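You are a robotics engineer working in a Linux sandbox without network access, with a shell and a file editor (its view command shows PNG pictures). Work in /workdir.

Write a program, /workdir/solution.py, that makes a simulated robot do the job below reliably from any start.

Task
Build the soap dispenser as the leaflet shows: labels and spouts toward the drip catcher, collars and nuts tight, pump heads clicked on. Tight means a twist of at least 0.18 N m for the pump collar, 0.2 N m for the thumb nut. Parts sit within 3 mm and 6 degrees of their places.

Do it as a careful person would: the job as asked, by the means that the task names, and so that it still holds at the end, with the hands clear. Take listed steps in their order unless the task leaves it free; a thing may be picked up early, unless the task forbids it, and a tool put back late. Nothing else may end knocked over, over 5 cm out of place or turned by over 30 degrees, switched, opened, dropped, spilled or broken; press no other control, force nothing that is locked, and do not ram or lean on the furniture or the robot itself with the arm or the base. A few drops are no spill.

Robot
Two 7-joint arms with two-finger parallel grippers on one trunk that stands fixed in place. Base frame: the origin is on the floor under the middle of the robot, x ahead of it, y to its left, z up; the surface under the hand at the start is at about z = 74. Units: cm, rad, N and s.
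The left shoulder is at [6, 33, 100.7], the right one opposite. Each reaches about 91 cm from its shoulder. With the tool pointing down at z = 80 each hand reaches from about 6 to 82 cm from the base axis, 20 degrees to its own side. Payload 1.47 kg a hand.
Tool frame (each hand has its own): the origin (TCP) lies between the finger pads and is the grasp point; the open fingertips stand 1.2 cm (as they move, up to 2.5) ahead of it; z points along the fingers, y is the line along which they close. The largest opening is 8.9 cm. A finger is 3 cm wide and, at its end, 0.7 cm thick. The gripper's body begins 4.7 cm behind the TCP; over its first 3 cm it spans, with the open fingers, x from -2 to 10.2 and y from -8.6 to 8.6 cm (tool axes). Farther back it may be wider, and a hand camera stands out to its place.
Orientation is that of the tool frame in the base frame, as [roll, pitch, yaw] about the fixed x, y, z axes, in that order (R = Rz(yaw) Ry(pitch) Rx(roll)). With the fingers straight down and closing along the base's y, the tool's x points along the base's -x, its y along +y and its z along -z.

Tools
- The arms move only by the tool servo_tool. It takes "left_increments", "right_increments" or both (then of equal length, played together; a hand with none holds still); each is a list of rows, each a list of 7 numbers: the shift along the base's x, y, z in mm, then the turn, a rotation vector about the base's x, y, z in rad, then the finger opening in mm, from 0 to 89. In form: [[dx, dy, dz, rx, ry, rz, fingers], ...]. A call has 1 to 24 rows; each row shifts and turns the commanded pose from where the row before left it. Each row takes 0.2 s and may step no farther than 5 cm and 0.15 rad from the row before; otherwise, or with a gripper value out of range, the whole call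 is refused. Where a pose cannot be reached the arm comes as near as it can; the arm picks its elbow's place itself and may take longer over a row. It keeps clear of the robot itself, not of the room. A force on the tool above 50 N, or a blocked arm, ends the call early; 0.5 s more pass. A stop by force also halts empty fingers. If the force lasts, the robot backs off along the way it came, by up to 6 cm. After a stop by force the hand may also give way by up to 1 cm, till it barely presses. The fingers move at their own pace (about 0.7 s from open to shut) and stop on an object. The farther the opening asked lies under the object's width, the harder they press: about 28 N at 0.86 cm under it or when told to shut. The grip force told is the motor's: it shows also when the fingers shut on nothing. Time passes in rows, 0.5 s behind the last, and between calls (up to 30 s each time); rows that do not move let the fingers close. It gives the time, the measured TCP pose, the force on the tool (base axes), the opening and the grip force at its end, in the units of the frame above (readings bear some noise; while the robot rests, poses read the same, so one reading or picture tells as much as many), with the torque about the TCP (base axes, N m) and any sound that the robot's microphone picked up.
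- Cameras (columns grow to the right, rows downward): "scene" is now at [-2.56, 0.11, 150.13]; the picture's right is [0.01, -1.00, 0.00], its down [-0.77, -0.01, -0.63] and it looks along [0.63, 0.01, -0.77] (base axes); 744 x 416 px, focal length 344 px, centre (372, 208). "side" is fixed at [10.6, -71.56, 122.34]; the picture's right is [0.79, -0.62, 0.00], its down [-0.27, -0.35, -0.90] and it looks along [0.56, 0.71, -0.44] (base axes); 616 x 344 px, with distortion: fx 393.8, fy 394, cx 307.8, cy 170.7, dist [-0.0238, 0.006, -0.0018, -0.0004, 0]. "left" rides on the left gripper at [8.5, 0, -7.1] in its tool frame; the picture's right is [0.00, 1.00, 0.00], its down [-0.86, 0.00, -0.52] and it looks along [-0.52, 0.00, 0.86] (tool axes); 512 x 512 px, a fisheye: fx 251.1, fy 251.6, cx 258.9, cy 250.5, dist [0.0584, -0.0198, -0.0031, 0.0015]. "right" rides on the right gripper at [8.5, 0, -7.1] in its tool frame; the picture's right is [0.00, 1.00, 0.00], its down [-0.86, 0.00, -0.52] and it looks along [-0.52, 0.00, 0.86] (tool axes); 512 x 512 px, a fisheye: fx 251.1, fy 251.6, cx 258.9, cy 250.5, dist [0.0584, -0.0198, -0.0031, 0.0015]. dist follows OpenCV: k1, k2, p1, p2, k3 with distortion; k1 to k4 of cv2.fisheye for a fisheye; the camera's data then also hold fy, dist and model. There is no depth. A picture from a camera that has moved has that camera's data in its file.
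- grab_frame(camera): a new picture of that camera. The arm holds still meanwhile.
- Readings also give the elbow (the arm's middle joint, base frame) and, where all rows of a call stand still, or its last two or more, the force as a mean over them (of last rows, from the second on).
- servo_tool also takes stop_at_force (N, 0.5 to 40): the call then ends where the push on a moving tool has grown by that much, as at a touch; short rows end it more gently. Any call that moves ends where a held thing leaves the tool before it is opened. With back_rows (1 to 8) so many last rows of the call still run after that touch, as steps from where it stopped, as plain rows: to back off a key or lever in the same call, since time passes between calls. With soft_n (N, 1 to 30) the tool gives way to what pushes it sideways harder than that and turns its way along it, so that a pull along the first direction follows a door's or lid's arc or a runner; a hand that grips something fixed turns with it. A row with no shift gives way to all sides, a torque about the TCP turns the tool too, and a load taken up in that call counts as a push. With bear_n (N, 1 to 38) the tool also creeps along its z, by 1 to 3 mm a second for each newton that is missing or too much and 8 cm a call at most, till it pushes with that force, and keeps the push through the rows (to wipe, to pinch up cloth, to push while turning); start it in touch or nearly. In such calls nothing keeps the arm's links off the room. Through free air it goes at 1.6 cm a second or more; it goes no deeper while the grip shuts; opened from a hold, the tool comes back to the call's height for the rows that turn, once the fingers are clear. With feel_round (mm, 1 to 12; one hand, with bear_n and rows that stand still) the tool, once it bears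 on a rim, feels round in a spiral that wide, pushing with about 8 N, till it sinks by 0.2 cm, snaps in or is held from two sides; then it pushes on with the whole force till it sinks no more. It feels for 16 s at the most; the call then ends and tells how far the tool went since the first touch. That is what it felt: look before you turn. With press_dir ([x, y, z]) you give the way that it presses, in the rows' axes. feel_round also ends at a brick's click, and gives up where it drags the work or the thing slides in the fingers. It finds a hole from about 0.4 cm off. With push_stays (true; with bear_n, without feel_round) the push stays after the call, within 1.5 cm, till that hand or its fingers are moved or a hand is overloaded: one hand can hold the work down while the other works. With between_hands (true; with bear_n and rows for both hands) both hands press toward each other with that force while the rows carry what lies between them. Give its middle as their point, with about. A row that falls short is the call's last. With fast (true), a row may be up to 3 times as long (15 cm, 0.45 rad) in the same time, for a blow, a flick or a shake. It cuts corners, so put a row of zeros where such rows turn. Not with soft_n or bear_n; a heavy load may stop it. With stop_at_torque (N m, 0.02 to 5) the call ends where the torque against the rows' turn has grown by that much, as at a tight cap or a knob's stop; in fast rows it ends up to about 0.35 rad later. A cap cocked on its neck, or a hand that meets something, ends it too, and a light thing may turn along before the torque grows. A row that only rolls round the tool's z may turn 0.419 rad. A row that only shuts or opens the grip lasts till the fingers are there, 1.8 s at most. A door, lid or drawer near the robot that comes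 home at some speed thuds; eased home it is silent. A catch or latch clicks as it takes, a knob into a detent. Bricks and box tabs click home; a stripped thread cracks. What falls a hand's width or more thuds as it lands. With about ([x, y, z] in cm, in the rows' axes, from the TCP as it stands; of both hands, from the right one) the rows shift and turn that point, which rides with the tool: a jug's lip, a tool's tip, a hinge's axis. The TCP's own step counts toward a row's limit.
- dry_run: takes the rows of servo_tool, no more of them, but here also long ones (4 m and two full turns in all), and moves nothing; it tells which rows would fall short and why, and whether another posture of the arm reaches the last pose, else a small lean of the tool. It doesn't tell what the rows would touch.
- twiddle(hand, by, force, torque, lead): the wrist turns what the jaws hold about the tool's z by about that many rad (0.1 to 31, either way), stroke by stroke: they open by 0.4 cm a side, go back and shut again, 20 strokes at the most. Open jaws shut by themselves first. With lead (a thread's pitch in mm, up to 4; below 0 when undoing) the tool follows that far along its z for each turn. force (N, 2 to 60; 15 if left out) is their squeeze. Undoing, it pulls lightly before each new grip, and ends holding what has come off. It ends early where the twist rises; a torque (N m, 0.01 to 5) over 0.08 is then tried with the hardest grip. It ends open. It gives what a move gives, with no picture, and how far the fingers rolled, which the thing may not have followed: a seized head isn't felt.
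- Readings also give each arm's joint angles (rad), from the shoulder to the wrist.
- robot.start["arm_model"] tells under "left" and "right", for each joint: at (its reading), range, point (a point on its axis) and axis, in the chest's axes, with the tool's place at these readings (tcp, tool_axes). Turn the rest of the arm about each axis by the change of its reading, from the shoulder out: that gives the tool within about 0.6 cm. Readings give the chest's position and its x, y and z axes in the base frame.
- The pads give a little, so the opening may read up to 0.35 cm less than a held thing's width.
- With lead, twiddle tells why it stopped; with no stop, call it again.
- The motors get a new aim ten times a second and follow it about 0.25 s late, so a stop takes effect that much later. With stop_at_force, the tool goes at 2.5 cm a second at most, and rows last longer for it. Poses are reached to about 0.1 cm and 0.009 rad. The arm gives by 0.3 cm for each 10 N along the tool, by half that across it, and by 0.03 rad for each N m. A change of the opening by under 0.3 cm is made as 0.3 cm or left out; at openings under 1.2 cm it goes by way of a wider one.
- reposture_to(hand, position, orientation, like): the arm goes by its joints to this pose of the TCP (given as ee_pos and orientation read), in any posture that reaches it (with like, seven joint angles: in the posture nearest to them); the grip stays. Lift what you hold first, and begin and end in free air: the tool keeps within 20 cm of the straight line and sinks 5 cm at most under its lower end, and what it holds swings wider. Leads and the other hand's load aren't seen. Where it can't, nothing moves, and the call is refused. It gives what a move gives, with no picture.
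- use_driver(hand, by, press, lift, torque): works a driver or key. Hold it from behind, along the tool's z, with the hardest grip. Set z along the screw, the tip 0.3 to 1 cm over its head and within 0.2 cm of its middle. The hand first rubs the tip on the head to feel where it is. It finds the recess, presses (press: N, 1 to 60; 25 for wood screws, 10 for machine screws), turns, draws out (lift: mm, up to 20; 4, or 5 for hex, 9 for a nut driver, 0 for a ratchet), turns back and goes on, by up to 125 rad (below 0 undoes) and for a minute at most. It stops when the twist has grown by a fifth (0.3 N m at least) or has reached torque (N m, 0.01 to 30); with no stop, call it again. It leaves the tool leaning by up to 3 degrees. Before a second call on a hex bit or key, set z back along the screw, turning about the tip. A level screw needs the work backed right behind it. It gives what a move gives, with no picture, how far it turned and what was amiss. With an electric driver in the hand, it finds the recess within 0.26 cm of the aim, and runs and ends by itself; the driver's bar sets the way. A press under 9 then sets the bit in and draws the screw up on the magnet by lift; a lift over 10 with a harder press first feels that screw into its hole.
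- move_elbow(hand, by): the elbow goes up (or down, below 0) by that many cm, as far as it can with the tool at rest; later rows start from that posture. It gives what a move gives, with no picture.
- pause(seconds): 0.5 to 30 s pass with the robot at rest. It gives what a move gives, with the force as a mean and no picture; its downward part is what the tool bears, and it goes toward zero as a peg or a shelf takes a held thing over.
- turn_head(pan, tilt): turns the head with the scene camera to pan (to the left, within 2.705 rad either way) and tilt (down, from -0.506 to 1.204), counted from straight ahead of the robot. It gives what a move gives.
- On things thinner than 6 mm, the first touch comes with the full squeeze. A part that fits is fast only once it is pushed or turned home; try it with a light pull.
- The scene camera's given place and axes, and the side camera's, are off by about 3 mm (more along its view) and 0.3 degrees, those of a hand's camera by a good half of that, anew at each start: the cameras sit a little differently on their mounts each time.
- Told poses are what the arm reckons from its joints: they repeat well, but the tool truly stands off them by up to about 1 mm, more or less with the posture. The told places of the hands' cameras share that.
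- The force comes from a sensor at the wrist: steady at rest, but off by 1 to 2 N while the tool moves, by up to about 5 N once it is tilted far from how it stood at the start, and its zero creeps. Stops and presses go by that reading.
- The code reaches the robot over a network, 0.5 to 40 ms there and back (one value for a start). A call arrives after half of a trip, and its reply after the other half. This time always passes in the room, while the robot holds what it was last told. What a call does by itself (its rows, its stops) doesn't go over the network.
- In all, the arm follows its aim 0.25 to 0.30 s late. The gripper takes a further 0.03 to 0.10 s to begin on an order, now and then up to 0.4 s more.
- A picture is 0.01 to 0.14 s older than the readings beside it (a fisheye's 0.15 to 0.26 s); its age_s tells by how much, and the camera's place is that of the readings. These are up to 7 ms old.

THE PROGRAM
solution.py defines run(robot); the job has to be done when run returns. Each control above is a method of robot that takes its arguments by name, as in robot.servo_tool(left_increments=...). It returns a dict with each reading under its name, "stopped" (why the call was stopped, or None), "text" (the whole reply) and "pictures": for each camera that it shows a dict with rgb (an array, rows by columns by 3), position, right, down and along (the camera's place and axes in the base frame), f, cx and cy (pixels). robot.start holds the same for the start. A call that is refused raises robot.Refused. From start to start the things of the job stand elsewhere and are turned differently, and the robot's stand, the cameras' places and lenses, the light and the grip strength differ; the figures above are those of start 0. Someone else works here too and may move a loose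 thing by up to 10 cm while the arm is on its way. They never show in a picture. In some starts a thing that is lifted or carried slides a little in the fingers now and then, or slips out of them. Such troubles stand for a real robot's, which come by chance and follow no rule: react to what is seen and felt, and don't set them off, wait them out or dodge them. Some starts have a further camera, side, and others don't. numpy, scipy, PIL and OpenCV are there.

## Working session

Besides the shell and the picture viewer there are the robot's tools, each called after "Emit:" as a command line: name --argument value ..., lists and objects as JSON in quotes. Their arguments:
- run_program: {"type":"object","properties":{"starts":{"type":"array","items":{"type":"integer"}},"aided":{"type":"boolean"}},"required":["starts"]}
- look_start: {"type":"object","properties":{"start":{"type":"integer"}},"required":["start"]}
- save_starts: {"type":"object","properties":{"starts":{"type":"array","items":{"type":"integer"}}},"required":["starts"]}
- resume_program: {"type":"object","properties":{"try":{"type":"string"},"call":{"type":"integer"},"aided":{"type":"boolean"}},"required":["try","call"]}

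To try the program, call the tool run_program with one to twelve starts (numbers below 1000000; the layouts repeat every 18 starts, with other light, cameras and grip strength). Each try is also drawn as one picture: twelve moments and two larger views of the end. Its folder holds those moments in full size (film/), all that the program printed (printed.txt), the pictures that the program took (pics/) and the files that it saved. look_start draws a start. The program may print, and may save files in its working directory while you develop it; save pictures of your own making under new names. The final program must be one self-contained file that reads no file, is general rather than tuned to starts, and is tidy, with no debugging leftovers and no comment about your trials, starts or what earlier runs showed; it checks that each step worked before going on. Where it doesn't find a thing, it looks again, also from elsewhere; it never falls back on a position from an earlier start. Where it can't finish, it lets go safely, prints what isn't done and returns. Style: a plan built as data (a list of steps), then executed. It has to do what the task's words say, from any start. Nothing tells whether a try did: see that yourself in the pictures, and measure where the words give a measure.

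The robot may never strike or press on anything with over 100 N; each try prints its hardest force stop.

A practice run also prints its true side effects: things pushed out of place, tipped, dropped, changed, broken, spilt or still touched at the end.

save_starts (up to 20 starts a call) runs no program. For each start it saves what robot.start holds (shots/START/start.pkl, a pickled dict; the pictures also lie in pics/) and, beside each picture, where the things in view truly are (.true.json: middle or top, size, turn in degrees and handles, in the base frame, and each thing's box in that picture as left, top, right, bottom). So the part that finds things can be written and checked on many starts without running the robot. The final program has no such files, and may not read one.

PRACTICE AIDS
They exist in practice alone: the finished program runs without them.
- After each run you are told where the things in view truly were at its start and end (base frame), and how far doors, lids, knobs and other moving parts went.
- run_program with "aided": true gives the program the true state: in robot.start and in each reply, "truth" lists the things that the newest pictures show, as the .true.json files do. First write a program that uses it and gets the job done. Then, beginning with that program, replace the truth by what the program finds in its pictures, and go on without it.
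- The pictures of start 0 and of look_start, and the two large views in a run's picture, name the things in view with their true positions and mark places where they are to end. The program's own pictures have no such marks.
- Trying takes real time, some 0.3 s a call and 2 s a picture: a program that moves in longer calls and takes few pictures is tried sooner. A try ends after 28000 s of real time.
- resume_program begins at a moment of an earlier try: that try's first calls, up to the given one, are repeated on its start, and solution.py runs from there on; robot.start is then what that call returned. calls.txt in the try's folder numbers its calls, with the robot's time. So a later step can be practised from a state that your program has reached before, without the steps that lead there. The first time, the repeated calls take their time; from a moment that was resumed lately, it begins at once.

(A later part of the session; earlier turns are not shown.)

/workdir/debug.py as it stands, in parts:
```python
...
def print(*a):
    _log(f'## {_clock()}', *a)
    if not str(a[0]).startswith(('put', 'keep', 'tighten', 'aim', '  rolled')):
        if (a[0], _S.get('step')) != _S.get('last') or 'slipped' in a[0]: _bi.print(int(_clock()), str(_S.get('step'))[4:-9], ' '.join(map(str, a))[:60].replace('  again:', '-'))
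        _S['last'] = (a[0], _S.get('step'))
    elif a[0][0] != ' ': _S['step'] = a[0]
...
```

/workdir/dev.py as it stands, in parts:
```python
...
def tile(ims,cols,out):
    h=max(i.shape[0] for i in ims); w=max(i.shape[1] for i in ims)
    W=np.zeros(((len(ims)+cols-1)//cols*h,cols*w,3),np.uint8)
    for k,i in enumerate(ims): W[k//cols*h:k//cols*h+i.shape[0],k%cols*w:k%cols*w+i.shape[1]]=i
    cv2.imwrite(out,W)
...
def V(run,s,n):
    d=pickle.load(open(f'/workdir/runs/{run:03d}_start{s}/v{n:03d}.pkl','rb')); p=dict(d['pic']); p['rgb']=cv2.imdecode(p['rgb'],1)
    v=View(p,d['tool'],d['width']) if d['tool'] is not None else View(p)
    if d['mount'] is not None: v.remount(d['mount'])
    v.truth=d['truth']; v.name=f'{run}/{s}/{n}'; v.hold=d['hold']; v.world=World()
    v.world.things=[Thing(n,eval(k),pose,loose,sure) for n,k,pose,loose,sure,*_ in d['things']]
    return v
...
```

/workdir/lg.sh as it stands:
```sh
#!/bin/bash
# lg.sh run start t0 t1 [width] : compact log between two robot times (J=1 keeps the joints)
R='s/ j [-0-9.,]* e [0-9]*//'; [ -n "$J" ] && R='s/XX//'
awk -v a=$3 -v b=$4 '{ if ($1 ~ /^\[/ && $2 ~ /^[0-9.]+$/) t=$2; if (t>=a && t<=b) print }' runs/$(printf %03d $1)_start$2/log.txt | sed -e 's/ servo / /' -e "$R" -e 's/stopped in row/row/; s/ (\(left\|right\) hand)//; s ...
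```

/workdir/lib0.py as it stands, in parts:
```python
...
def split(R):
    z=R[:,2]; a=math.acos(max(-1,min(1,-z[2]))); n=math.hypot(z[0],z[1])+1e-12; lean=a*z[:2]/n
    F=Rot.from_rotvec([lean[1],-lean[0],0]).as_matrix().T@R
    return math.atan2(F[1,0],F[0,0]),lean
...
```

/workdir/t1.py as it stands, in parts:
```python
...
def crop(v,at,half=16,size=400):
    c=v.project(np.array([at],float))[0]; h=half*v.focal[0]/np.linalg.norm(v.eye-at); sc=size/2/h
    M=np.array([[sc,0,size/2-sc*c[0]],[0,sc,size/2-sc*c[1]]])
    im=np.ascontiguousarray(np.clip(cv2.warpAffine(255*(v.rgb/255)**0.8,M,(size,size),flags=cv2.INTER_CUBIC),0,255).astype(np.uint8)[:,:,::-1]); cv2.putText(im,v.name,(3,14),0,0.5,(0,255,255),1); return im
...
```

```bash
cd /workdir && cat src/e_find.py src/g_world.py
```

```text
# ---------------------------------------------------------------- finding things

def around(pose, half):
    x, y = pose[:2, 3]
    return x - half, x + half, y - half, y + half


def chart(kind, views, points):
    """The views laid over the points: edge direction (as a doubled angle) and likeness of colour."""
    total, weights = np.zeros(points.shape[:2] + (3,)), np.full(points.shape[:2], 0.003)
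    for view in views:
        weight = view.worth(points)
        if weight.max() > 0:
            image = cv2.GaussianBlur(view.sample(view.colours, view.project(points)), (0, 0), 0.6)
            along_x, along_y = np.gradient(image * (1, 2, 2), axis=(0, 1))
            power = (along_x ** 2 + along_y ** 2).sum(2) + 0.05 ** 2
            total += weight[..., None] * np.dstack([(along_y ** 2 - along_x ** 2).sum(2) / power,
                                                    -2 * (along_x * along_y).sum(2) / power,
                                                    kind.tint.likeness(image)])
            weights += weight
    return cv2.GaussianBlur((total / weights[..., None]).astype(np.float32), (0, 0), 0.7)


def stencil(kind, yaw):
    """The kernel that answers to a thing of this kind, so turned, in a chart."""
    rims = np.vstack(kind.shape.rims + kind.shape.soft_rims)
    rims = rims[np.abs(rims[:, 2] - kind.face[0, 2]) < 0.7]
    half = int(np.abs(np.hypot(*np.vstack([rims[:, :2], kind.beside[:, :2]]).T)).max() / kind.cell) + 2
    kernel = np.zeros((2 * half + 1, 2 * half + 1, 3), np.float32)
    doubled = 2 * (np.arctan2(rims[:, 4], rims[:, 3]) + yaw)
    for points, layer, weight in ((rims, 0, np.cos(doubled)), (rims, 1, np.sin(doubled)),
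                                  (kind.face, 2, 0.8), (kind.beside, 2, -0.4)):
        cells = (points[:, :3] @ turn(UP * yaw).T / kind.cell).round().astype(int) + half
        np.add.at(kernel, (cells[:, 0], cells[:, 1], layer), weight / len(points))
    return kernel


def suspects(kind, views, area, z, count, yaws=None):
    """The likeliest poses in the area of a thing of this kind with its foot at z."""
    if yaws is None:
        yaws = np.arange(0, kind.period, 1.8 * kind.cell / kind.shape.radius) if kind.period else [0.0]
    rim = int(kind.shape.radius / kind.cell) + 8
    points = grid(np.add(area, np.array([-1, 1, -1, 1]) * rim * kind.cell), kind.cell, z + kind.face[0, 2])
    layers = cv2.split(chart(kind, views, points))
    points = points[rim:-rim, rim:-rim]
    best, turned = np.full(points.shape[:2], -1.0), np.zeros(points.shape[:2])
    for yaw in yaws:
        answer = sum(cv2.filter2D(layer, -1, kernel) for layer, kernel
                     in zip(layers, cv2.split(stencil(kind, yaw))))[rim:-rim, rim:-rim]
        turned[answer > best] = yaw
        best = np.maximum(best, answer)
    poses = []
    while len(poses) < count and best.max() > 0.1:
        peak = np.unravel_index(best.argmax(), best.shape)
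        poses.append(upright(*points[peak][:2], z, turned[peak]))
        best[np.linalg.norm(points - points[peak], axis=2) < 2] = -1
    return poses + [pose @ upright(0, 0, 0, math.pi) for pose in poses if kind.standing]


def tumbled(bottle, views, area):
    """Kinds and poses, at any tilt, in which a bottle's outline takes in the most of its colour in the views."""
    fallen, chance, found = FALLEN[bottle], np.random.default_rng(0), []
    masks = [fallen.tint.likeness(cv2.GaussianBlur(view.colours, (0, 0), 1)) for view in views]
    masks = [(np.maximum(mask, 0.8 * binary_fill_holes(binary_closing(mask > 0.7, iterations=4))) - 0.35) * view.clear
             for view, mask in zip(views, masks)]
    cells = np.stack([grid(area, 1.0, TABLE + z) for z in range(17)])
    hues = [view.sample(mask, view.project(cells)) for view, mask in zip(views, masks)]
    bulk = gaussian_filter(np.sort(hues, 0)[:-1].mean(0), 1.7)

    def merit(poses, seed):
        total = 0
        for view, mask in zip(views, masks):
            across = np.linalg.svd([seed - view.eye])[2][[1, 2, 0]]
            sheet = seed + grid((-9, 9, -9, 9), 0.6, 0).reshape(-1, 3) @ across
            total += (meets(fallen.shape.solids, poses.reshape(-1, 4, 4), view.eye, sheet - view.eye)
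                      @ view.sample(mask, view.project(sheet)))
        return total.reshape(poses.shape[:-2])

    for _ in range(3):
        seed = cells[np.unravel_index(bulk.argmax(), bulk.shape)]
        bulk[np.linalg.norm(cells - seed, axis=-1) < 7] = -1
        swarm = np.array([[upright(*seed - 2.67 * UP, yaw)] for yaw in np.radians(range(0, 360, 15))])
        for step in np.geomspace(2.0, 0.1, 30):
            twists = chance.normal(0, step, (len(swarm), 16, 6)) * (0.6, 0.6, 0.6, 0.25, 0.25, 0.15)
            swarm = np.concatenate([swarm, swarm @ jolts(twists, 2.67 * UP)], 1)
            swarm = swarm[np.arange(len(swarm)), merit(swarm, seed).argmax(1), None]
        marks = merit(swarm[:, 0], seed)
        found += [(marks[i], swarm[i, 0] @ fallen.attitude) for i in np.argsort(-marks)[:12]]
    return [posture(bottle, pose) for mark, pose in found if mark > 0.5 * max(found, key=lambda f: f[0])[0]]


def posture(bottle, pose):
    """Whether a bottle at this pose counts as standing or as fallen, and its pose as such."""
    lying = [pose @ upright(0, 0, 0, side * math.pi / 2) @ inverse(FALLEN[bottle].attitude) for side in range(4)]
    return max([(bottle, pose), *((FALLEN[bottle], other) for other in lying)], key=lambda entry: entry[1][2, 2])


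def colouring(kind, pose, view):
    """How well the colour at the pose suits this kind, up to 1. It counts less where a fallen part may glare."""
    face, least = apply(pose, kind.face), 0.55 if kind.standing else 0.35
    colours = view.sample(view.colours, view.project(face))[view.sees(face)]
    return np.interp(kind.tint.likeness(colours).mean(), (0, 0.7), (least, 1)) if len(colours) else 1.0


def examine(kind, pose, view, swing=0.1):
    """Fit a resting thing in one view; gives how well its edges show (0 to 1), the share seen and the pose."""
    twists = np.vstack([np.eye(6)[2], kind.twists])
    fitted = fit(kind.shape, pose, [view], twists, (0.08, 0.7, 0.7, swing)[:len(twists)])
    edges, share = support(kind.shape, fitted, view)
    return edges * min(1.0, share / 0.25), share, shifted(fitted, (pose - fitted)[2, 3] * UP)


def sinking(kind, pose, view):
    """How far under this pose the view shows a thing that can only have gone straight down."""
    tries = [fit(kind.shape, shifted(pose, -depth * UP), [view], np.eye(6)[:3], (0.1, 0.1, 0.2), (5, 3, 2))
             for depth in (0, 0.4, 0.8, 1.2)]
    best = max(tries, key=lambda p: support(kind.shape, p, view)[0] - 0.15 * abs(p[2, 3] - pose[2, 3]))
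    sight = apply(pose, kind.face).mean(0) - view.eye
    gauge = UP - 0.7 * sight * sight[2] / (sight @ sight)      # a camera is least sure along its line of sight
    return (pose - best)[:3, 3] @ gauge / gauge[2]


def label_votes(kind, pose, view):
    """For each side of a bottle, a quarter turn apart from -x on: above 0 if it shows the label."""
    votes = np.zeros(4)
    for side in range(4):
        facing = pose @ upright(0, 0, 0, side * math.pi / 2)
        label, plain = (apply(facing, [(-2.7, y, z) for y in np.linspace(-1.3, 1.3, 5) for z in heights])
                        for heights in ((4.2, 5.0, 6.0, 6.8), (2.2, 2.5, 2.8, 8.1)))
        sight = apply(inverse(facing), view.eye) - (-2.7, 0, 5)
        square = -sight[0] / np.linalg.norm(sight)
        pixels = square * view.focal[0] / np.linalg.norm(sight)
        if square > 0.22 and pixels > 1.3 and view.sees(label).mean() > 0.7 and view.sees(plain).mean() > 0.2:
            inner, outer = (np.median(view.sample(view.colours, view.project(p))[view.sees(p), 0])
                            for p in (label, plain))
            contrast = (inner - outer) * (-1 if kind is CONDITIONER else 1)
            votes[side] = np.clip((contrast - 0.4) / 0.25, -1, 1) * min(1.0, pixels / 2.5, square / 0.4)
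    return votes


def calibrate(pose, views):
    """Fit the base and the hands' camera mounts to the base's and the fingers' edges in (hand, view) pairs."""
    spread = np.r_[3, 3, 0.1, np.tile([0.1, 0.1, 0.2] + [0.003] * 3, 2), np.full(3 * len(views), 0.06)]
    state, fingers = np.zeros(len(spread)), finger_outline()
    mounts = {"left": slice(3, 9), "right": slice(9, 15)}
    for reach in (10, 6, 4, 3, 2, 2):
        base, rows = moved(pose, state[:3] @ BASE.twists), []
        for i, (hand, view) in enumerate(views):
            mount, arm_error = mounts[hand], slice(15 + 3 * i, 18 + 3 * i)
            axes = np.kron(np.eye(2), view.remount(moved(np.eye(4), state[mount])).pose[:3, :3].T)
            own = view.unmasked().find_edges(fingers, view.tool, reach)
            room = view.find_edges(BASE.shape, shifted(base, state[arm_error]), reach)
            for edges in (own, room) if reach < 10 else (own,):
                slopes = np.zeros((len(edges[0]), len(state)))
                slopes[:, mount] = -view.drift(*edges[:2], axes, view.eye)
                if edges is room:
                    slopes[:, :3] = view.drift(*edges[:2], BASE.twists, base[:3, 3])
                    slopes[:, arm_error] = view.drift(*edges[:2], np.eye(6)[:3], base[:3, 3])
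                rows.append((slopes, *edges[2:]))
        state += robust_step(*map(np.concatenate, zip(*rows)), reach, state, spread)
    return (moved(pose, state[:3] @ BASE.twists),
            {hand: moved(np.eye(4), state[mount]) for hand, mount in mounts.items()})


# ---------------------------------------------------------------- what stands where

SEEN = 0.55                # the share of its edges that must show for a thing to count as found
STILL_THERE = 0.38         # and for one that was found before
LEDGES = (0.5, 2.0, 3.5, 10.4, 11.5)       # heights over the table at which a dropped part may come to rest


@dataclass(eq=False)
class Thing:
    name: str
    kind: Kind
    pose: np.ndarray
    loose: bool = True         # still waiting to be built in
    sure: bool = True          # its place is borne out by the last picture that should show it
    faced: bool = False        # a bottle whose label is known to lie on its -x side
    screwed: float = 0.0       # how far it has been turned on its thread
    tried: list = field(default_factory=list)      # the legs begun from where it is now

    @property
    def part(self):
        return self.kind.standing or self.kind

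    @property
    def radius(self):
        return self.kind.shape.radius

    @property
    def heaped(self):
        """Whether it rests on other things rather than on the table, in the tray or in the rack."""
        return self.pose[2, 2] < 0.9999 or self.pose[2, 3] > TABLE + RACK_FLOOR + 0.1

    def settle(self, pose):
        """Take note that it has been set down at this pose, which may stand a fallen part up."""
        if pose[2, 2] < 0.5:
            self.kind, pose = self.part, pose @ self.kind.attitude
        self.pose = pose


def gaps(points, things):
    """How near the points come to the table and to each solid of the things, up to 3 cm."""
    out = [min(3.0, points[:, 2].min() - TABLE)]
    for thing in things:
        shape, (x, y, z) = thing.kind.shape, thing.pose[:3, 3]
        near = points[points[:, 2] < z + shape.height + 3]
        near = near[np.hypot(near[:, 0] - x, near[:, 1] - y) < shape.radius + 3]
        if len(near):
            near = (near - (x, y, z)) @ thing.pose[:3, :3]
            out += [min(3.0, solid.distance(near, 0.2)) for solid in shape.solids]
        else:
            out += [3.0] * len(shape.solids)
    return np.array(out)


class World:
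    def __init__(self):
        self.things = []

    def others(self, thing):
        return [other for other in self.things if other is not thing]

    def of(self, kind):
        return [thing for thing in self.things if thing.part is kind]

    def screened(self, view, kind, pose, thing=None):
        """The view of a thing at this pose, blind where the other things stand before it."""
        line = np.linspace(pose[:2, 3], view.eye[:2], 12)
        return view.past([(other.pose, other.kind.shape.solids) for other in self.others(thing)
                          if other.sure and other.kind not in (LEAFLET, TRAY) and np.linalg.norm(
                              line - other.pose[:2, 3], axis=1).min() < other.radius + kind.shape.radius])

    def taken(self, kind, pose, thing=None):
        """Whether a thing at this pose would stand inside another one."""
        core = apply(pose, np.vstack([kind.shape.skin * (0.7, 0.7, 0.6) + 0.3 * kind.shape.height * UP]))
        others = [other for other in self.others(thing) if other.sure and (kind, other.kind) != (TUBE, RACK)]
        return gaps(core, others)[1:].min(initial=1) < -0.3

    def clearance(self, kind, pose, thing):
        """How near a thing at this pose is to the others, its own holder aside; below 0 if it cuts into one."""
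        holder = RACK if kind is TUBE else TRAY if kind in SMALL else None
        others = [other for other in self.others(thing) if other.sure and other.kind is not holder]
        return gaps(apply(pose, kind.shape.skin), others)[1:].min(initial=3)

    def floor(self, point):
        """The height of what a thing stands on at this point."""
        for tray in self.of(TRAY):
            if tray.kind.shape.solids[0].gap(apply(inverse(tray.pose), point)) < 0:
                return TABLE + TRAY_FLOOR
        return TABLE

    def best_views(self, views, kind, pose, thing):
        worth = [view.worth(apply(pose, kind.face)).mean() for view in views]
        return [self.screened(views[i], kind, pose, thing)
                for i in np.argsort(worth)[::-1][:3] if worth[i] > 0.3 * max(worth)]

    def search(self, kind, views, area, count, thing=None, yaws=None):
        """Free places in the area that show a thing of this kind, with their marks, the best first."""
        z = TABLE + (RACK_FLOOR if kind is TUBE else TRAY_FLOOR if kind in SMALL else 0)
        found = []
        for pose in suspects(kind, views, area, z, count, yaws):
            if kind is not TUBE and kind in HANDLING:
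                pose[2, 3] = self.floor(pose[:3, 3])
            best = self.best_views(views, kind, pose, thing)
            tries = [examine(kind, pose, view) for view in best]
            marks = [mark * min(1.0, share / 0.5) * colouring(kind, fitted, view)
                     for view, (mark, share, fitted) in zip(best, tries)]
            if tries and not self.taken(kind, tries[np.argmax(marks)][2], thing):
                found.append(((max(marks) + np.mean(marks)) / 2, tries[np.argmax(marks)][2]))
        return sorted((entry for entry in found if entry[0] > SEEN), key=lambda entry: -entry[0])

    def fit_on_heap(self, kind, pose, views, thing):
        """Fit a thing that rests on or against others, level or not; gives its mark, its kind and its pose."""
        views = self.best_views(views, kind, pose, thing)
        if not views:
            return 0, kind, pose
        pose = fit(kind.shape, pose, views, np.eye(6), [1.5] * 3 + [0.3] * 3, (12, 9, 6, 4, 3, 2, 2))
        edges, shares = np.transpose([support(kind.shape, pose, view) for view in views])
        heights, floor = apply(pose, kind.shape.skin)[:, 2], self.floor(pose[:3, 3])
        if (shares.max() < 0.4 or pose[2, 2] < 0.6 or heights.min() < TABLE - 0.9
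                or not -2.2 < self.clearance(kind, pose, thing) < 0.9):
            return 0, kind, pose
        mark = 0.1 + np.average(edges, weights=shares) * max(colouring(kind, pose, view) for view in views)
        if np.abs(heights - floor - kind.shape.skin[:, 2]).max() < 0.35:
            pose = upright(*pose[:2, 3], floor, yaw_of(pose))
        return mark if (shares > 0.3).sum() > 1 else SEEN * min(mark, 1), kind, pose

    def discover(self, name, kind, count, views, area=BENCH, yaws=None):
        """Add things of this kind till there are so many; tells whether there are."""
        if len(self.of(kind)) < count:
            for _, pose in self.search(kind, views, area, count + 5, yaws=yaws):
                if len(self.of(kind)) < count and not self.taken(kind, pose):
                    self.things.append(Thing(name, kind, pose, loose=kind in HANDLING))
        return len(self.of(kind)) == count

    def check(self, thing, view, swing=0.1):
        """Examine the thing where it is thought to be; if it shows poorly there, also turned a little."""
        view = self.screened(view, thing.kind, thing.pose, thing)
        tries = [examine(thing.kind, thing.pose, view, swing)]
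        if tries[0][0] < 0.7 and thing.kind.period and swing >= 0.1:
            others = (examine(thing.kind, thing.pose @ upright(0, 0, 0, yaw), view) for yaw in (-0.3, -0.15, 0.15, 0.3))
            tries += [other for other in others if other[0] > max(SEEN, tries[0][0] + 0.05)]
        return max(tries, key=lambda entry: entry[0])

    def pin(self, thing, view, swing=0.1):
        """Refit the thing near where it is thought to be; tells whether the view shows it there."""
        mark, _, pose = self.check(thing, view, swing)
        thing.sure = mark > STILL_THERE
        if thing.sure:
            thing.pose = pose
        return thing.sure

    def shift_of(self, thing, view):
        """The small move that takes a thing from where it is thought to be to where the view shows it."""
        kind, view = thing.kind, self.screened(view, thing.kind, thing.pose, thing)
        spread = (0.15, 0.15, 0.004)[:len(kind.twists)]
        return fit(kind.shape, thing.pose, [view], kind.twists, spread) @ inverse(thing.pose)

    def missing(self, thing, view):
        """Whether the view should show the thing well and doesn't."""
        mark, share, _ = self.check(thing, view)
        return share > 0.7 and mark < 0.33

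    def refind(self, thing, views, area):
        """Search the area for the thing: upright or fallen over, on the table or on top of others.

        Tells whether it is there for sure. If it isn't, its pose may still change to the best guess.
        """
        kinds = list(filter(None, (thing.part, FALLEN.get(thing.part))))
        level = [(mark, kind, pose) for kind in kinds for mark, pose in self.search(kind, views, area, 6, thing)]
        found = [(mark, kind, pose) for mark, kind, pose in level if self.clearance(kind, pose, thing) > 0.6]
        if len(views) > 1 and not any(mark > 0.75 for mark, *_ in found):
            guesses = [(thing.kind, thing.pose), *(entry[1:] for entry in level)]
            if len(views) <= 3 and thing.part in BOTTLES:
                guesses += tumbled(thing.part, views, area)
            elif len(views) <= 3:
                guesses += [(kind, pose) for kind in kinds for ledge in LEDGES
                            for pose in suspects(kind, views, area, TABLE + ledge, 3)]
            found += [self.fit_on_heap(kind, pose, views, thing) for kind, pose in guesses]
        mark, kind, pose = max(found, key=lambda entry: entry[0], default=(0, None, None))
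        if mark > STILL_THERE:
            tried = thing.tried if kind is thing.kind and apart(pose, thing.pose) < 0.5 else []
            thing.kind, thing.pose, thing.faced, thing.tried = kind, pose, False, tried
        thing.sure = mark > SEEN
        return thing.sure

    def watch(self, view, besides):
        """Notice loose things that the view should show well and that have been moved."""
        for thing in self.others(besides):
            if thing.loose and view.worth(apply(thing.pose, thing.kind.face)).min() > 0.5 and self.missing(thing, view):
                self.refind(thing, [view], around(thing.pose, 12))

    def sides_in_sight(self, thing, eye):
        """How well each side of a bottle, a quarter turn apart from -x on, is seen from the eye."""
        normals = np.array([-heading(yaw_of(thing.pose) + side * math.pi / 2) for side in range(4)])
        spots = thing.pose[:3, 3] + 4 * UP + 2.7 * normals
        seen = np.interp(((eye - spots) * normals).sum(1) / np.linalg.norm(eye - spots, axis=1), (0.22, 0.4), (0, 1))
        for other in self.others(thing):
            back = inverse(other.pose)
            seen *= ~hidden(apply(back, spots), apply(back, eye), other.kind.shape.solids)
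        return seen

    def read_label(self, thing, views):
        """Turn a bottle's frame to its label, if the views tell on which side that is."""
        votes = np.zeros(4)
        for view in views:
            view = self.screened(view, thing.kind, thing.pose, thing)
            mark, _, pose = examine(thing.kind, thing.pose, view, 0.03)
            votes += label_votes(thing.kind, pose if mark > STILL_THERE else thing.pose, view)
        second, first = np.sort(np.clip(votes, -1.5, 3))[-2:]
        if first - second > 0.8 and (first > 0.6 or (first > -0.2 and second < -0.7)):
            thing.pose = thing.pose @ upright(0, 0, 0, votes.argmax() * math.pi / 2)
            thing.faced = True
        return thing.faced
```

```bash
cd /workdir && J=1 ./lg.sh 29 13 1229 1345 230 | cut -c1-200 | grep -v "n[1-5] " | head -70; ./lg.sh 23 3 975 1030 200 | head -30
```

```text
1229.0 l n10  p 66.97,18.45,95.79 a -13.1,28.1,-0 F 2,0.1,1.7 w 8.9 j 0.4,0.2,-0.2,2,0.1,0.5,-0.1 e 128
  look v129 left
1232.0 l n12  p 51.59,29.9,96.3 a -3.9,21.2,-0.2 F 1.9,-0.2,1.5 w 8.9 j 0.4,-0.3,-0.3,2.5,-0.1,0.6,0.1 e 130
  look v130 left
1235.2 l n13  p 52.81,7.74,96.01 a -28.1,24.9,0.1 F 2.2,0.2,1.2 w 8.9 j 0.6,-0,-0.1,2.3,-0,0.5,0 e 130
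  look v131 left
   refind thumb nut True  2s (64.87,-7.42,85.56 y0.0 t1.6) TRUE [65.0, -7.5] z[85.4, 86.8] y122.0 t0
1239.9 l n12  p 67.8,-5.5,95.52 a -31.9,31,0.3 F 2.7,0.5,1.3 w 8.9 j 0.6,0.6,-0.1,1.5,0,0.5,-0 e 123
  look v132 left
1242.9 l n12  p 52.77,6.85,95.97 a -29.1,25.1,0 F 2.2,0.3,1.1 w 8.9 j 0.6,-0,-0.1,2.3,-0,0.5,0 e 130
  look v133 left
1247.5 l n20  p 41.98,46.04,105.96 a -0,15.1,-0.2 F 1.4,-0.3,1.1 w 8.9 j 0.2,-0.6,-0.5,2.3,-0.2,1.1,-0.1 e 127
1251.2 r n16  p 51.81,-20.77,96.21 a 15.1,22,0.2 F -0.8,0.1,0.3 w 1.47 j 0,-0.2,0.3,2.4,0.1,0.6,-0.1 e 130
  look v134 right
   refind thumb nut True  2s (64.97,-7.47,85.49 y-0.4 t1.1) TRUE [65.0, -7.5] z[85.4, 86.8] y122.0 t0
   plan thumb nut 1.6s 3.9 l False (45.00,-7.00,74.00 y0.0 t0.0) [-45.  11.   0.] -45
1260.2 r n16  p 41.98,-45.98,105.99 a 0.2,15.3,-0.3 F -1.1,0.2,0.5 w 8.9 j -0.2,-0.5,-0.1,2.3,0,1.1,-0.4 e 129
1265.5 l n24  p 64.78,-7.41,95.41 a -45.2,11.1,0.2 F 1.5,-0.2,0.8 w 4.0 j 0.6,0.8,-0.1,1,0.1,1.2,-0.2 e 118
  look v135 left
   pin thumb nut True m0.68 s0.93 (65.00,-7.58,85.49 y-0.4 t1.1) TRUE [65.0, -7.5] z[85.4, 86.8] y122.0 t0
1272.4 l n24 stop=6 p 64.84,-7.46,88.56 a -45.2,11,0.2 F 1.6,-0.2,0.7 w 4.0 j 0.6,0.8,-0.1,1.2,0.1,1,-0.3 e 117
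   lower over -0.00 goal [64.89 -7.49 88.45]
  look v136 left
   pin thumb nut True m0.78 s0.93 (65.00,-7.58,85.49 y-0.4 t1.1) TRUE [65.0, -7.5] z[85.4, 86.8] y122.0 t0
  look v137 left
   pin thumb nut True m0.86 s0.67 (65.03,-7.55,85.49 y-0.4 t1.1) TRUE [65.0, -7.5] z[85.4, 86.8] y122.0 t0
1277.3 l n9  p 64.81,-7.38,95.04 a -45.7,10.5,-0 F 1.1,1.7,-15.1 w 2.69 j 0.6,0.8,-0.1,1,0.1,1.2,-0.2 e 118
1278.6 l n19  p 59.91,-6.87,95.58 a -45.5,11,0.2 F 2,0,1.2 w 0.0 j 0.7,0.6,-0.1,1.4,0.1,1,-0.2 e 123 heard: thud row 3: the held thing left the tool
## 1278.6   again: it slipped out of the fingers
1283.1 l n12  p 62.89,-4.83,95.64 a -33.7,29.6,-0.2 F 2.6,0.4,1 w 1.47 j 0.7,0.4,-0.2,1.7,0.1,0.5,-0.1 e 125
  look v138 left
1287.8 l n12  p 47.7,7.65,96.13 a -31.1,22.8,0.2 F 2.2,0.3,0.9 w 8.9 j 0.8,-0.2,-0.2,2.4,-0.1,0.5,0.1 e 130
  look v139 left
1292.2 l n19  p 42.02,46,106.02 a -0.3,15.1,-0 F 1.5,-0.3,1.2 w 8.9 j 0.4,-0.7,-0.6,2.3,-0.3,1.1,-0.1 e 127
1295.9 r n16  p 46.69,-20.64,96.46 a 17,19.4,-0.4 F -1.1,0.1,0.4 w 8.9 j 0,-0.4,0.3,2.5,0.2,0.6,-0.1 e 130
  look v140 right
   refind thumb nut True  2s (64.97,-10.36,85.53 y0.2 t0.7) TRUE [65.0, -10.3] z[85.4, 86.8] y123.0 t0
   plan thumb nut 1.5s 3.1 r False (45.00,-12.00,74.00 y-60.0 t0.0) [90.  4.  0.] 30
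1303.8 r n19  p 65.02,-10.3,95.44 a 90.1,4.5,0.3 F -1.3,0.5,0.5 w 3.97 j 0.2,0.6,0.3,1.3,-0.1,1.2,-1.2 e 123
  look v141 right
   pin thumb nut True m0.72 s0.96 (65.06,-10.30,85.53 y0.2 t0.7) TRUE [65.0, -10.3] z[85.4, 86.8] y123.0 t0
1310.7 r n24 stop=6 p 65.15,-10.22,88.53 a 90.1,4.5,0.4 F -1.3,0.6,0.7 w 3.97 j 0.2,0.6,0.2,1.4,-0.1,1.1,-1.2 e 121
   lower over -0.01 goal [ 65.09 -10.31  88.39]
  look v142 right
   pin thumb nut True m0.66 s0.93 (65.11,-10.27,85.53 y0.2 t0.7) TRUE [65.0, -10.3] z[85.4, 86.8] y123.0 t0
  look v143 right
   pin thumb nut True m0.78 s0.56 (65.08,-10.29,85.53 y0.2 t0.7) TRUE [65.0, -10.3] z[85.4, 86.8] y123.0 t0
1315.4 r n9  p 65.07,-10.27,95.04 a 90,4.4,0.7 F -1.6,3,-15.9 w 2.62 j 0.2,0.6,0.3,1.3,-0.1,1.2,-1.2 e 122
1319.2 r n20  p 42.54,-13.5,88.12 a 30.7,6.3,-0.2 F -1,0.9,-12.5 w 2.5 j 0.2,-0.1,0.3,2.5,0.1,0.7,-0.1 e 130 row 17: the force on the tool passed its limit at 50 N (the readings are from after the sto
## 1319.2   again: row 17: the force on the tool passed its limit at 50 N (the readings are from after the stop); the commanded pose is now the measured one
1323.5 r n19 stop=8 p 42.64,-13.54,95.12 a 30.8,6.3,-0.9 F 0.4,2,-16.5 w 2.53 j 0.2,-0.3,0.3,2.4,0.1,0.9,-0.1 e 130
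1327.2 r n16  p 65.08,-13.74,95.02 a 90.1,4.8,0.4 F -2.1,0.9,-14.4 w 2.53 j 0.1,0.5,0.2,1.4,-0,1.2,-1.2 e 123
  look v144 right
   sinking NUT -0.07
   held thumb nut  (65.09,-13.76,92.15 y0.2 t0.4) TRUE [65.1, -14.4] z[91.6, 93.9] y133.0 t16
1329.7 r n9  p 65.22,-10.5,95.62 a 90,4.1,0.3 F -0.2,-2.4,-11.6 w 2.53 j 0.2,0.6,0.2,1.3,-0.1,1.3,-1.2 e 122
1331.5 r n24 stop=5 p 65.1,-10.27,93.09 a 90,4.4,0.4 F -1.7,0.9,-14.1 w 2.53 j 0.2,0.6,0.2,1.4,-0.1,1.2,-1.2 e 122 row 7: TOUCH
   lower over 4.69 goal [ 65.07 -10.25  88.4 ]
1335.4 r n9  p 65.09,-13.8,95.39 a 90,4.6,0.7 F -1.9,2.9,-15.4 w 2.53 j 0.1,0.5,0.2,1.4,-0,1.2,-1.2 e 123
  look v145 right
   sinking NUT -0.15
   held thumb nut  (65.09,-13.83,92.52 y0.1 t0.8) TRUE [65.1, -14.5] z[91.7, 94.0] y133.0 t16
1337.8 r n9  p 65.25,-10.58,95.77 a 90.1,4.2,0.5 F -1.4,-2.7,-11.3 w 2.53 j 0.2,0.6,0.2,1.3,-0.1,1.3,-1.2 e 122
1339.6 r n24 stop=5 p 65.09,-10.47,93.03 a 90.1,4.5,0.5 F -1.5,2.7,-14.8 w 2.5 j 0.2,0.6,0.2,1.4,-0.1,1.2,-1.2 e 122 row 7: TOUCH
   lower over 4.63 goal [ 65.07 -10.25  88.4 ]
## 1341.1   again: the thumb nut doesn't go down to its seat
1344.4 r n9  p 65.2,-13.91,95.69 a 90,4.2,0.4 F -1.1,-1.5,-12.3 w 2.53 j 0.1,0.5,0.2,1.4,-0,1.2,-1.2 e 123
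  look v146 right
   sinking NUT 0.07
   held thumb nut  (65.21,-13.96,92.82 y0.1 t1.0) TRUE [65.2, -14.6] z[91.7, 94.0] y133.0 t16
976.1 r n5  p 56.55,-34.88,83.48 a 74.8,20.1,0 F 0.2,0.7,-0.3 w 3.8
980.1 r n17 stop=6 p 56.58,-34.81,77.48 a 74.8,20.1,0 F 0.3,0.6,-0.2 w 3.8
   lower over -0.02 goal [ 56.57 -34.83  77.5 ]
  look v091 right
   pin thumb nut True m0.76 s1.00 (56.58,-34.64,74.40 y0.0 t0.0) TRUE [56.6, -34.6] z[74.4, 75.8] y178.0 t0
981.9 r n3  p 56.58,-34.81,77.48 a 74.8,20.1,0 F 0.2,0.6,-0.2 w 2.65
  look v092 right
   pin thumb nut True m0.77 s0.66 (56.63,-34.66,74.40 y0.0 t0.0) TRUE [56.6, -34.6] z[74.4, 75.8] y178.0 t0
984.4 r n9  p 56.59,-34.85,84.46 a 74.8,20.1,0 F 0.2,0.8,-0.8 w 2.65
990.1 r n24  p 52.19,13.5,93.45 a 45.9,19.8,-0.1 F 0.1,0.6,-0.4 w 0.0 heard: thud row 24: the held thing left the tool
## 990.1   again: it slipped out of the fingers
991.5 r n3  p 52.19,13.49,93.45 a 45.9,19.8,-0.1 F 0.2,0.7,-0.3 w 1.47
996.9 r n24  p 41.87,-46.03,105.97 a -0.3,15,0.2 F 0.3,1,-0.2 w 1.47
997.8 r n2  p 41.89,-45.99,105.98 a -0.1,15,0.2 F 0.2,0.8,0 w 1.47
1001.8 l n17  p 45.13,15.86,97.47 a -23.8,19.5,-0.1 F -0.1,-0.6,0.1 w 6.23
1003.4 l n3  p 45.13,15.86,97.47 a -23.8,19.5,-0.1 F 0.1,-0.5,0.1 w 8.83
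  look v093 left
   refind thumb nut True  0s (52.32,14.74,74.00 y0.0 t0.0) TRUE [52.4, 14.7] z[74.0, 75.4] y125.0 t0
   plan thumb nut 0.2s 0.5 l True (65.05,17.51,86.00 y-15.1 t0.0) [-45.   0.   0.] -60
1007.7 l n16  p 52.33,14.71,83.72 a -45.1,0.1,0.1 F 0,-0.5,0.1 w 4.05
  look v094 left
   pin thumb nut True m0.74 s1.00 (52.41,14.67,74.00 y0.0 t0.0) TRUE [52.4, 14.7] z[74.0, 75.4] y125.0 t0
1009.3 l n5  p 52.4,14.72,82.73 a -45.1,0.1,0.1 F 0.1,-0.7,0.1 w 4.05
1013.3 l n17 stop=6 p 52.4,14.69,76.8 a -45.1,0.1,0.1 F 0,-0.5,-0.1 w 4.05
   lower over 0.06 goal [52.41 14.67 76.74]
  look v095 left
   pin thumb nut True m0.73 s1.00 (52.40,14.70,74.00 y0.0 t0.0) TRUE [52.4, 14.7] z[74.0, 75.4] y125.0 t0
1015.0 l n3  p 52.39,14.66,76.73 a -45.1,0.1,0 F 0,-0.5,-0.2 w 2.65
  look v096 left
   pin thumb nut True m0.79 s0.63 (52.37,14.69,74.00 y0.0 t0.0) TRUE [52.4, 14.7] z[74.0, 75.4] y125.0 t0
```

```bash
cd /workdir && cat dev.py t1.py; cat src/a_geom.py | grep -n "^def \|^[A-Z_]* = "; cat src/c_view.py
```

```text
import glob,pickle,os,sys,time
exec(''.join(open(f).read() for f in sorted(glob.glob('/workdir/src/[a-k]_*.py'))))
np.set_printoptions(precision=3,suppress=True,linewidth=200)
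RUN={int(d.split('start')[1]):d for d in glob.glob('/workdir/runs/01[12]_start*')}
def loadf(f):
    d=pickle.load(open(f,'rb')); s=d['state']; p=d['pic']
    if p.get('model')!='fisheye': v=View(p); v.hand='scene'
    else:
        h=min(('left','right'),key=lambda h:np.linalg.norm(np.array(p['position'])-s[h+'_ee_pos']))
        v=View(p,frame(s[h+'_ee_pos'],Rotation.from_euler('xyz',s[h+'_orientation']).as_matrix()),s[h+'_grip_width']); v.hand=h
    v.truth=d.get('truth'); v.name=os.path.basename(f)[:-4]
    return v
def load(s,n): return loadf(f'{RUN[s]}/{n}.pkl')
def truth(s): return pickle.load(open(RUN[s]+'/all_truth.pkl','rb'))
def tile(ims,cols,out):
    h=max(i.shape[0] for i in ims); w=max(i.shape[1] for i in ims)
    W=np.zeros(((len(ims)+cols-1)//cols*h,cols*w,3),np.uint8)
    for k,i in enumerate(ims): W[k//cols*h:k//cols*h+i.shape[0],k%cols*w:k%cols*w+i.shape[1]]=i
    cv2.imwrite(out,W)
def draw(v,shape,pose,size=380,text='',gain=1,pad=10):
    E=shape.edges(apply(inverse(pose),v.eye)); uv=v.project(apply(pose,E[:,:3]))
    c=(uv.min(0)+uv.max(0))/2; half=(uv.max(0)-uv.min(0)).max()/2+pad; sc=size/2/half
    M=np.array([[sc,0,size/2-sc*c[0]],[0,sc,size/2-sc*c[1]]])
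    im=np.ascontiguousarray(np.clip(cv2.warpAffine(v.rgb*gain,M,(size,size),flags=cv2.INTER_CUBIC),0,255).astype(np.uint8)[:,:,::-1])
    for p,ok in zip(uv,v.sample(v.clear,uv)): cv2.circle(im,tuple(((M@[*p,1])*16).astype(int)),20,(0,0,255) if ok>.99 else (255,0,0),-1,cv2.LINE_AA,4)
    cv2.putText(im,text or v.name,(3,14),0,0.5,(0,255,255),1)
    return im
CAL=pickle.load(open('/workdir/cal.pkl','rb')) if os.path.exists('/workdir/cal.pkl') else {}
def cv(s,n):
    v=load(s,n); return v.remount(CAL[s][v.hand])
def tpose(t):
    x,y,_=t['centre']; z=t['foot_top_z'][0]; yaw=rad(t['yaw']+90)
    if 'head' in t['name']: x,y=x+2*math.cos(yaw),y+2*math.sin(yaw)
    return upright(x,y,z,yaw)
def tps(s,n): return sorted([tpose(t) for t in truth(s) if n in t['name']],key=lambda p:p[1,3])
def V(run,s,n):
    d=pickle.load(open(f'/workdir/runs/{run:03d}_start{s}/v{n:03d}.pkl','rb')); p=dict(d['pic']); p['rgb']=cv2.imdecode(p['rgb'],1)
    v=View(p,d['tool'],d['width']) if d['tool'] is not None else View(p)
    if d['mount'] is not None: v.remount(d['mount'])
    v.truth=d['truth']; v.name=f'{run}/{s}/{n}'; v.hold=d['hold']; v.world=World()
    v.world.things=[Thing(n,eval(k),pose,loose,sure) for n,k,pose,loose,sure,*_ in d['things']]
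    return v
def named(v,name,near=None):
    c=[t for t in v.world.things if name in t.name]
    return min(c,key=lambda t:np.linalg.norm(t.pose[:2,3]-(v.tool[:2,3] if near is None else near)))
def draw2(v,shape,pose,size=420,text='',gain=1.0,pad=10,reach=2):
    """model points coloured by how well they are borne out"""
    pts,nr,off,st=v.find_edges(shape,pose,reach); E=shape.edges(apply(inverse(pose),v.eye)); al=v.project(apply(pose,E[:,:3])); uv=v.project(pts)
    c=(al.min(0)+al.max(0))/2; half=(al.max(0)-al.min(0)).max()/2+pad; sc=size/2/half
    M=np.array([[sc,0,size/2-sc*c[0]],[0,sc,size/2-sc*c[1]]])
    im=np.ascontiguousarray(np.clip(cv2.warpAffine(255*(v.rgb/255)**(1/gain),M,(size,size),flags=cv2.INTER_CUBIC),0,255).astype(np.uint8)[:,:,::-1])
    for p,o,s in zip(uv,off,st):
        q=s*np.exp(-.5*(o/.9)**2); cv2.circle(im,tuple(((M@[*p,1])*16).astype(int)),24,(0,int(255*q),int(255*(1-q))),-1,cv2.LINE_AA,4)
    cv2.putText(im,text or v.name,(3,14),0,0.5,(0,255,255),1)
    return im
Kind.__repr__=lambda k:'Kind'
from dev import *
import re
def last(run,s,t):
    v=None
    for l in open(f'runs/{run:03d}_start{s}/log.txt'):
        m=re.match(r'\[\d+\] ([\d.]+) ',l)
        if m and float(m.group(1))>t: break
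        m=re.search(r'look v(\d+)',l)
        if m: v=int(m.group(1))
    return v
def crop(v,at,half=16,size=400):
    c=v.project(np.array([at],float))[0]; h=half*v.focal[0]/np.linalg.norm(v.eye-at); sc=size/2/h
    M=np.array([[sc,0,size/2-sc*c[0]],[0,sc,size/2-sc*c[1]]])
    im=np.ascontiguousarray(np.clip(cv2.warpAffine(255*(v.rgb/255)**0.8,M,(size,size),flags=cv2.INTER_CUBIC),0,255).astype(np.uint8)[:,:,::-1]); cv2.putText(im,v.name,(3,14),0,0.5,(0,255,255),1); return im
if __name__=='__main__':
    ims=[]
    for s,t,at in [(10,331,(64.5,12,79)),(9,547,(69.5,0,79)),(13,683,(72,-1,78)),(16,160,(52,8,76))]:
        n=last(25,s,t); ims+=[crop(V(25,s,k),at,12,330) for k in (n-1,n)]
    tile(ims,4,'v/a.png')
14:UP = np.array([0.0, 0.0, 1.0])
15:TABLE = 74.0
16:BENCH = (22.0, 102.0, -72.0, 72.0)
21:def turn(vector):
25:def turn_between(new, old):
29:def frame(position, rotation):
35:def upright(x, y, z, yaw=0.0):
39:def apply(pose, points):
43:def inverse(pose):
47:def moved(pose, twist):
52:def jolts(twists, centre):
60:def shifted(poses, shift):
66:def yaw_of(pose):
70:def heading(angle):
74:def bearing(vector):
78:def wrap(angle, period=2 * math.pi):
82:def apart(a, b):


# ---------------------------------------------------------------- pictures

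def fingertip(opening):
    """How far the fingertips stand ahead of the TCP."""
    return math.sqrt(5.5 ** 2 - (opening / 2 - 0.9) ** 2) - 3.0


def finger_boxes(opening):
    """Boxes (low and high corner, tool frame) round the pad, the finger and the links on the +y side."""
    y, z = opening / 2, fingertip(opening)
    return [((-1.45, y, z - 3.6), (1.45, y + 0.7, z)),
            ((-1.0, y, z - 4.6), (1.0, y + 1.35, z - 1.5)),
            ((-1.2, y + 0.4, z - 6.0), (1.2, y + 2.2, z - 3.8)),
            ((-1.2, y + 1.0, z - 7.5), (1.2, y + 3.8, z - 5.1)),
            ((-1.2, y + 3.0, z - 9.5), (1.2, min(y + 5.2, 8.7), -3.8 - 0.035 * opening ** 2))]


def finger_outline():
    """The straight edges of the wide open fingers that their own camera sees against the room."""
    lines = (((-1.0, 4.44, 1.095), (1.0, 4.44, 1.095), 6), ((-1.395, 4.44, -1.8), (-1.395, 4.44, 0.6), 6),
             ((1.45, 4.75, 1.2), (1.45, 5.0, 1.2), 2), ((1.45, 5.274, 0.9), (1.45, 5.274, -0.1), 3),
             ((1.45, 5.361, -0.8), (1.45, 5.361, -2.1), 4))
    rows = np.array([(*point, *np.sign(np.subtract(end, start)), 1)
                     for start, end, count in lines for point in np.linspace(start, end, count)])
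    return Shape((), (rows, rows * (1, -1, 1, 1, -1, 1, -1)), opaque=False)


def grid(area, cell, z):
    """Points at height z that cover the area (least x, most x, least y, most y)."""
    xs, ys = np.meshgrid(np.arange(*area[:2], cell), np.arange(*area[2:], cell), indexing="ij")
    return np.dstack([xs, ys, np.full_like(xs, z)])


def corners(low, high):
    return np.array([(x, y, z) for x in (low[0], high[0]) for y in (low[1], high[1])
                     for z in (low[2], high[2])])


class View:
    """A picture and its camera; for a hand's camera also the tool pose and the finger opening."""

    def __init__(self, picture, tool=None, opening=None):
        self.rgb = np.asarray(picture["rgb"], np.float32)
        u, _, vt = np.linalg.svd(np.array([picture["right"], picture["down"], picture["along"]]).T)
        self.told = self.pose = frame(picture["position"], u @ vt)
        self.focal = np.array([picture["f"], picture.get("fy", picture["f"])])
        self.centre = np.array([picture["cx"], picture["cy"]]) - 0.5
        self.fisheye = picture["dist"] if picture.get("model") == "fisheye" else None
        self.tool, self.screens = tool, ()
        self.clear = self.room_mask(opening)
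        self.colours = self.relative_colours()

    @property
    def eye(self):
        return self.pose[:3, 3]

    def remount(self, correction):
        self.pose = self.told @ correction
        return self

    def past(self, screens):
        """The same view, blind wherever one of these (pose, solids) stands in the way."""
        twin = copy.copy(self)
        twin.screens = screens
        return twin

    def unmasked(self):
        twin = copy.copy(self)
        twin.clear = np.ones_like(self.clear)
        return twin

    def project(self, points):
        q = (points - self.eye) @ self.pose[:3, :3]
        if self.fisheye is None:
            return q[..., :2] / np.maximum(q[..., 2:], 1e-3) * self.focal + self.centre
        off = np.hypot(q[..., 0], q[..., 1]) + 1e-9
        angle = np.minimum(np.arctan2(off, q[..., 2]), 1.5)
        bent = angle * np.polyval([*self.fisheye[::-1], 1], angle ** 2)
        return q[..., :2] * (bent / off)[..., None] * self.focal + self.centre

    def room_mask(self, opening):
        """1 where the picture shows the room, 0 on the hand itself and outside the lens's circle."""
        mask = np.ones(self.rgb.shape[:2], np.uint8)
        if self.tool is not None:
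            rows, cols = np.indices(mask.shape)
            mask[np.hypot(cols - self.centre[0], rows - self.centre[1]) > 1.1 * self.focal[0]] = 0
            body = self.project(apply(self.tool, [(3.6, 0, -5.0)]))[0]
            mask[int(body[1]):] = 0
            for box in finger_boxes(opening):
                for side in (1, -1):
                    outline = self.project(apply(self.tool, corners(*box) * (1, side, 1)))
                    cv2.fillConvexPoly(mask, cv2.convexHull(outline.round().astype(np.int32)), 0)
        return cv2.erode(mask, np.ones((5, 5), np.uint8), borderValue=0).astype(np.float32)

    def relative_colours(self):
        """Brightness, redness and blueness of each pixel, as logs against the table's wood."""
        logs = np.log(self.rgb + 4)
        image = np.dstack([logs.mean(2), logs[..., 0] - logs[..., 1], logs[..., 2] - logs[..., 1]])
        bench = grid(BENCH, 1.5, TABLE)
        found = self.sample(image, self.project(bench))[self.sees(bench)]
        wood = np.median(found, 0)
        for _ in range(3):
            off = np.linalg.norm(found[:, 1:] - wood[1:], axis=1)
            wood = np.median(found[off <= max(0.12, np.percentile(off, 20))], 0)
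        return image - wood

    def sees(self, points):
        seen = self.sample(self.clear, self.project(points)) > 0.99
        for pose, solids in self.screens:
            back = inverse(pose)
            seen &= ~hidden(apply(back, points), apply(back, self.eye), solids)
        return seen

    def worth(self, points):
        """How much the view tells of level faces at these points: about 1 from 30 cm above."""
        sight = self.eye - points
        return (self.sample(self.clear, self.project(points))
                * 900 * np.maximum(sight[..., 2], 0) / np.linalg.norm(sight, axis=-1) ** 3)

    @staticmethod
    def sample(image, pixels, mode=cv2.INTER_LINEAR):
        pixels = np.asarray(pixels, np.float32)
        out = cv2.remap(image, pixels.reshape(len(pixels), -1, 2), None, mode)
        return out.reshape(pixels.shape[:-1] + image.shape[2:])

    def find_edges(self, shape, pose, reach):
        """Look for the shape's edges within reach pixels of where the pose puts them.

        Gives the points, their normals in the picture, how far off each edge lies and its strength.
        """
        rows = shape.edges(apply(inverse(pose), self.eye))
        points = apply(pose, rows[:, :3])
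        pixels = self.project(points)
        along = self.project(apply(pose, rows[:, :3] + 0.01 * rows[:, 3:6])) - pixels
        along /= np.linalg.norm(along, axis=1, keepdims=True) + 1e-12
        normals = np.column_stack([along[:, 1], -along[:, 0]])
        steps = np.arange(-reach - 1, reach + 1.01, 0.25)
        line = pixels[:, None] + steps[:, None] * normals[:, None]
        left, middle, right = (self.sample(self.rgb, line + k * along[:, None], cv2.INTER_CUBIC)
                               for k in (-1, 0, 1))
        profile = (left + middle + right) / 3
        level = profile.mean((1, 2), keepdims=True) + 50
        slope = (profile[:, 4:] - profile[:, :-4]) / level
        askew = np.sqrt((((right - left) / (2 * level))[:, 3:-3] ** 2).mean(2))
        sign = rows[:, 6:]
        size = np.where(sign == 0, np.sqrt((slope ** 2).mean(2)), np.maximum(sign * slope.mean(2), 0))
        before, here, after = size[:, :-2], size[:, 1:-1], size[:, 2:]
        steps = steps[3:-3]
        merit = here * (here >= before) * (here >= after) * np.exp(-0.5 * (steps / reach) ** 2)
        best = np.arange(len(rows)), merit.argmax(1)
        bend = before[best] - 2 * here[best] + after[best] - 1e-9
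        offsets = steps[best[1]] + 0.25 * np.clip(0.5 * (before[best] - after[best]) / bend, -1, 1)
        strength = (np.clip((here[best] - 0.012) / 0.05, 0, 1) * (merit[best] > 0)
                    / (1 + (2 * askew[best] / (here[best] + 0.02)) ** 4))
        seen = self.sees(points)
        return points[seen], normals[seen], offsets[seen], strength[seen]

    def drift(self, points, normals, twists, origin):
        """Pixels that each edge moves along its normal for a unit of each twist about the origin."""
        shifts = twists[:, None, :3] + np.cross(twists[:, None, 3:], points - origin)
        return ((self.project(points + 1e-4 * shifts) - self.project(points)) * normals).sum(2).T / 1e-4


def robust_step(slopes, offsets, strength, reach, state, spread):
    """The change of state that best explains the edge offsets, with a prior of this spread."""
    step = np.zeros(len(state))
    for width in np.geomspace(reach, max(0.4, reach / 5), 8):
        weight = 0.4 * strength / (1 + ((offsets - slopes @ step) / width) ** 2) ** 2
        step = np.linalg.solve((slopes.T * weight) @ slopes + np.diag(spread ** -2.0),
                               (slopes.T * weight) @ offsets - state / spread ** 2)
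    return step


def fit(shape, pose, views, twists, spread, reaches=(6, 4, 2.5, 2)):
    """Move the pose by the given twists till the shape's edges lie on those in the views."""
    state, spread = np.zeros(len(twists)), np.array(spread, float)
    for reach in reaches:
        now = moved(pose, state @ twists)
        found = [view.find_edges(shape, now, reach) for view in views]
        slopes = np.vstack([view.drift(*f[:2], twists, now[:3, 3]) for view, f in zip(views, found)])
        offsets, strength = (np.concatenate([f[i] for f in found]) for i in (2, 3))
        state += robust_step(slopes, offsets, strength, reach, state, spread)
    return moved(pose, state @ twists)


def support(shape, pose, view):
    """The share of the shape's edges that the view bears out, and the share that it could show."""
    _, _, offsets, strength = view.find_edges(shape, pose, 2)
    count = len(shape.edges(apply(inverse(pose), view.eye)))
    return (strength * np.exp(-0.5 * (offsets / 0.9) ** 2)).sum() / max(len(offsets), 1), len(offsets) / count
```

```bash
cd /workdir && cat > t2.py <<'E'
from t1 import *
ims=[]
for n in (110,111,112,113): ims.append(crop(V(29,12,n),(46.2,-37,75.5),7,330))
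for n in (102,104,105,106): ims.append(crop(V(29,13,n),(42.9,6.1,74.7),3.5,330))
ims.append(crop(V(29,13,99),(51,-39.7,75.1),3.5,330)); ims.append(crop(V(29,13,100),(51,-39.7,75.1),3.5,330))
ims.append(crop(V(23,3,93),(52.4,14.7,74.7),3.5,330)); ims.append(crop(V(23,3,94),(52.4,14.7,74.7),3.5,330))
tile(ims,4,'v/a.png')
E
python t2.py 2>&1 | tail -3
python - <<'E'
import glob,re
for f in sorted(glob.glob('/workdir/runs/0[12][0-9]_start*/log.txt')):
    run=int(f.split('/')[-2][:3])
    if run in (25,26,27,28): continue
    L=open(f).read().split('\n'); tg=0
    for i,l in enumerate(L):
        m=re.match(r'\[\d+\] ([\d.]+) (\w) servo n(\d+)',l)
        if m and m.group(3)=='3': tg=float(m.group(1))
        if m and 'left the tool' in l: print(f.split('/')[-2], f'{float(m.group(1))-tg:.1f}s', 'LOWER' if 'stop=' in l else '', end=' | ')
E
```

```text
016_start2 2.1s  | 016_start3 1.8s  | 016_start7 1.5s  | 017_start2 1.5s  | 017_start3 1.8s  | 020_start7 4.6s  | 020_start7 1.8s  | 022_start7 9.2s  | 023_start12 7.3s  | 023_start12 1.6s  | 023_start12 4.6s  | 023_start2 4.5s  | 023_start3 8.2s  | 023_start7 3.8s  | 024_start6 6.1s  | 029_start1 1.7s  | 029_start1 1.6s  | 029_start1 4.9s  | 029_start10 7.7s  | 029_start12 3.6s  | 029_start12 1.5s  | 029_start13 1.7s  | 029_start13 9.2s  | 029_start13 3.7s  | 029_start2 1.3s  | 029_start3 1.6s  | 029_start3 5.6s  | 029_start7 2.2s  | 029_start7 4.2s  | 
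```

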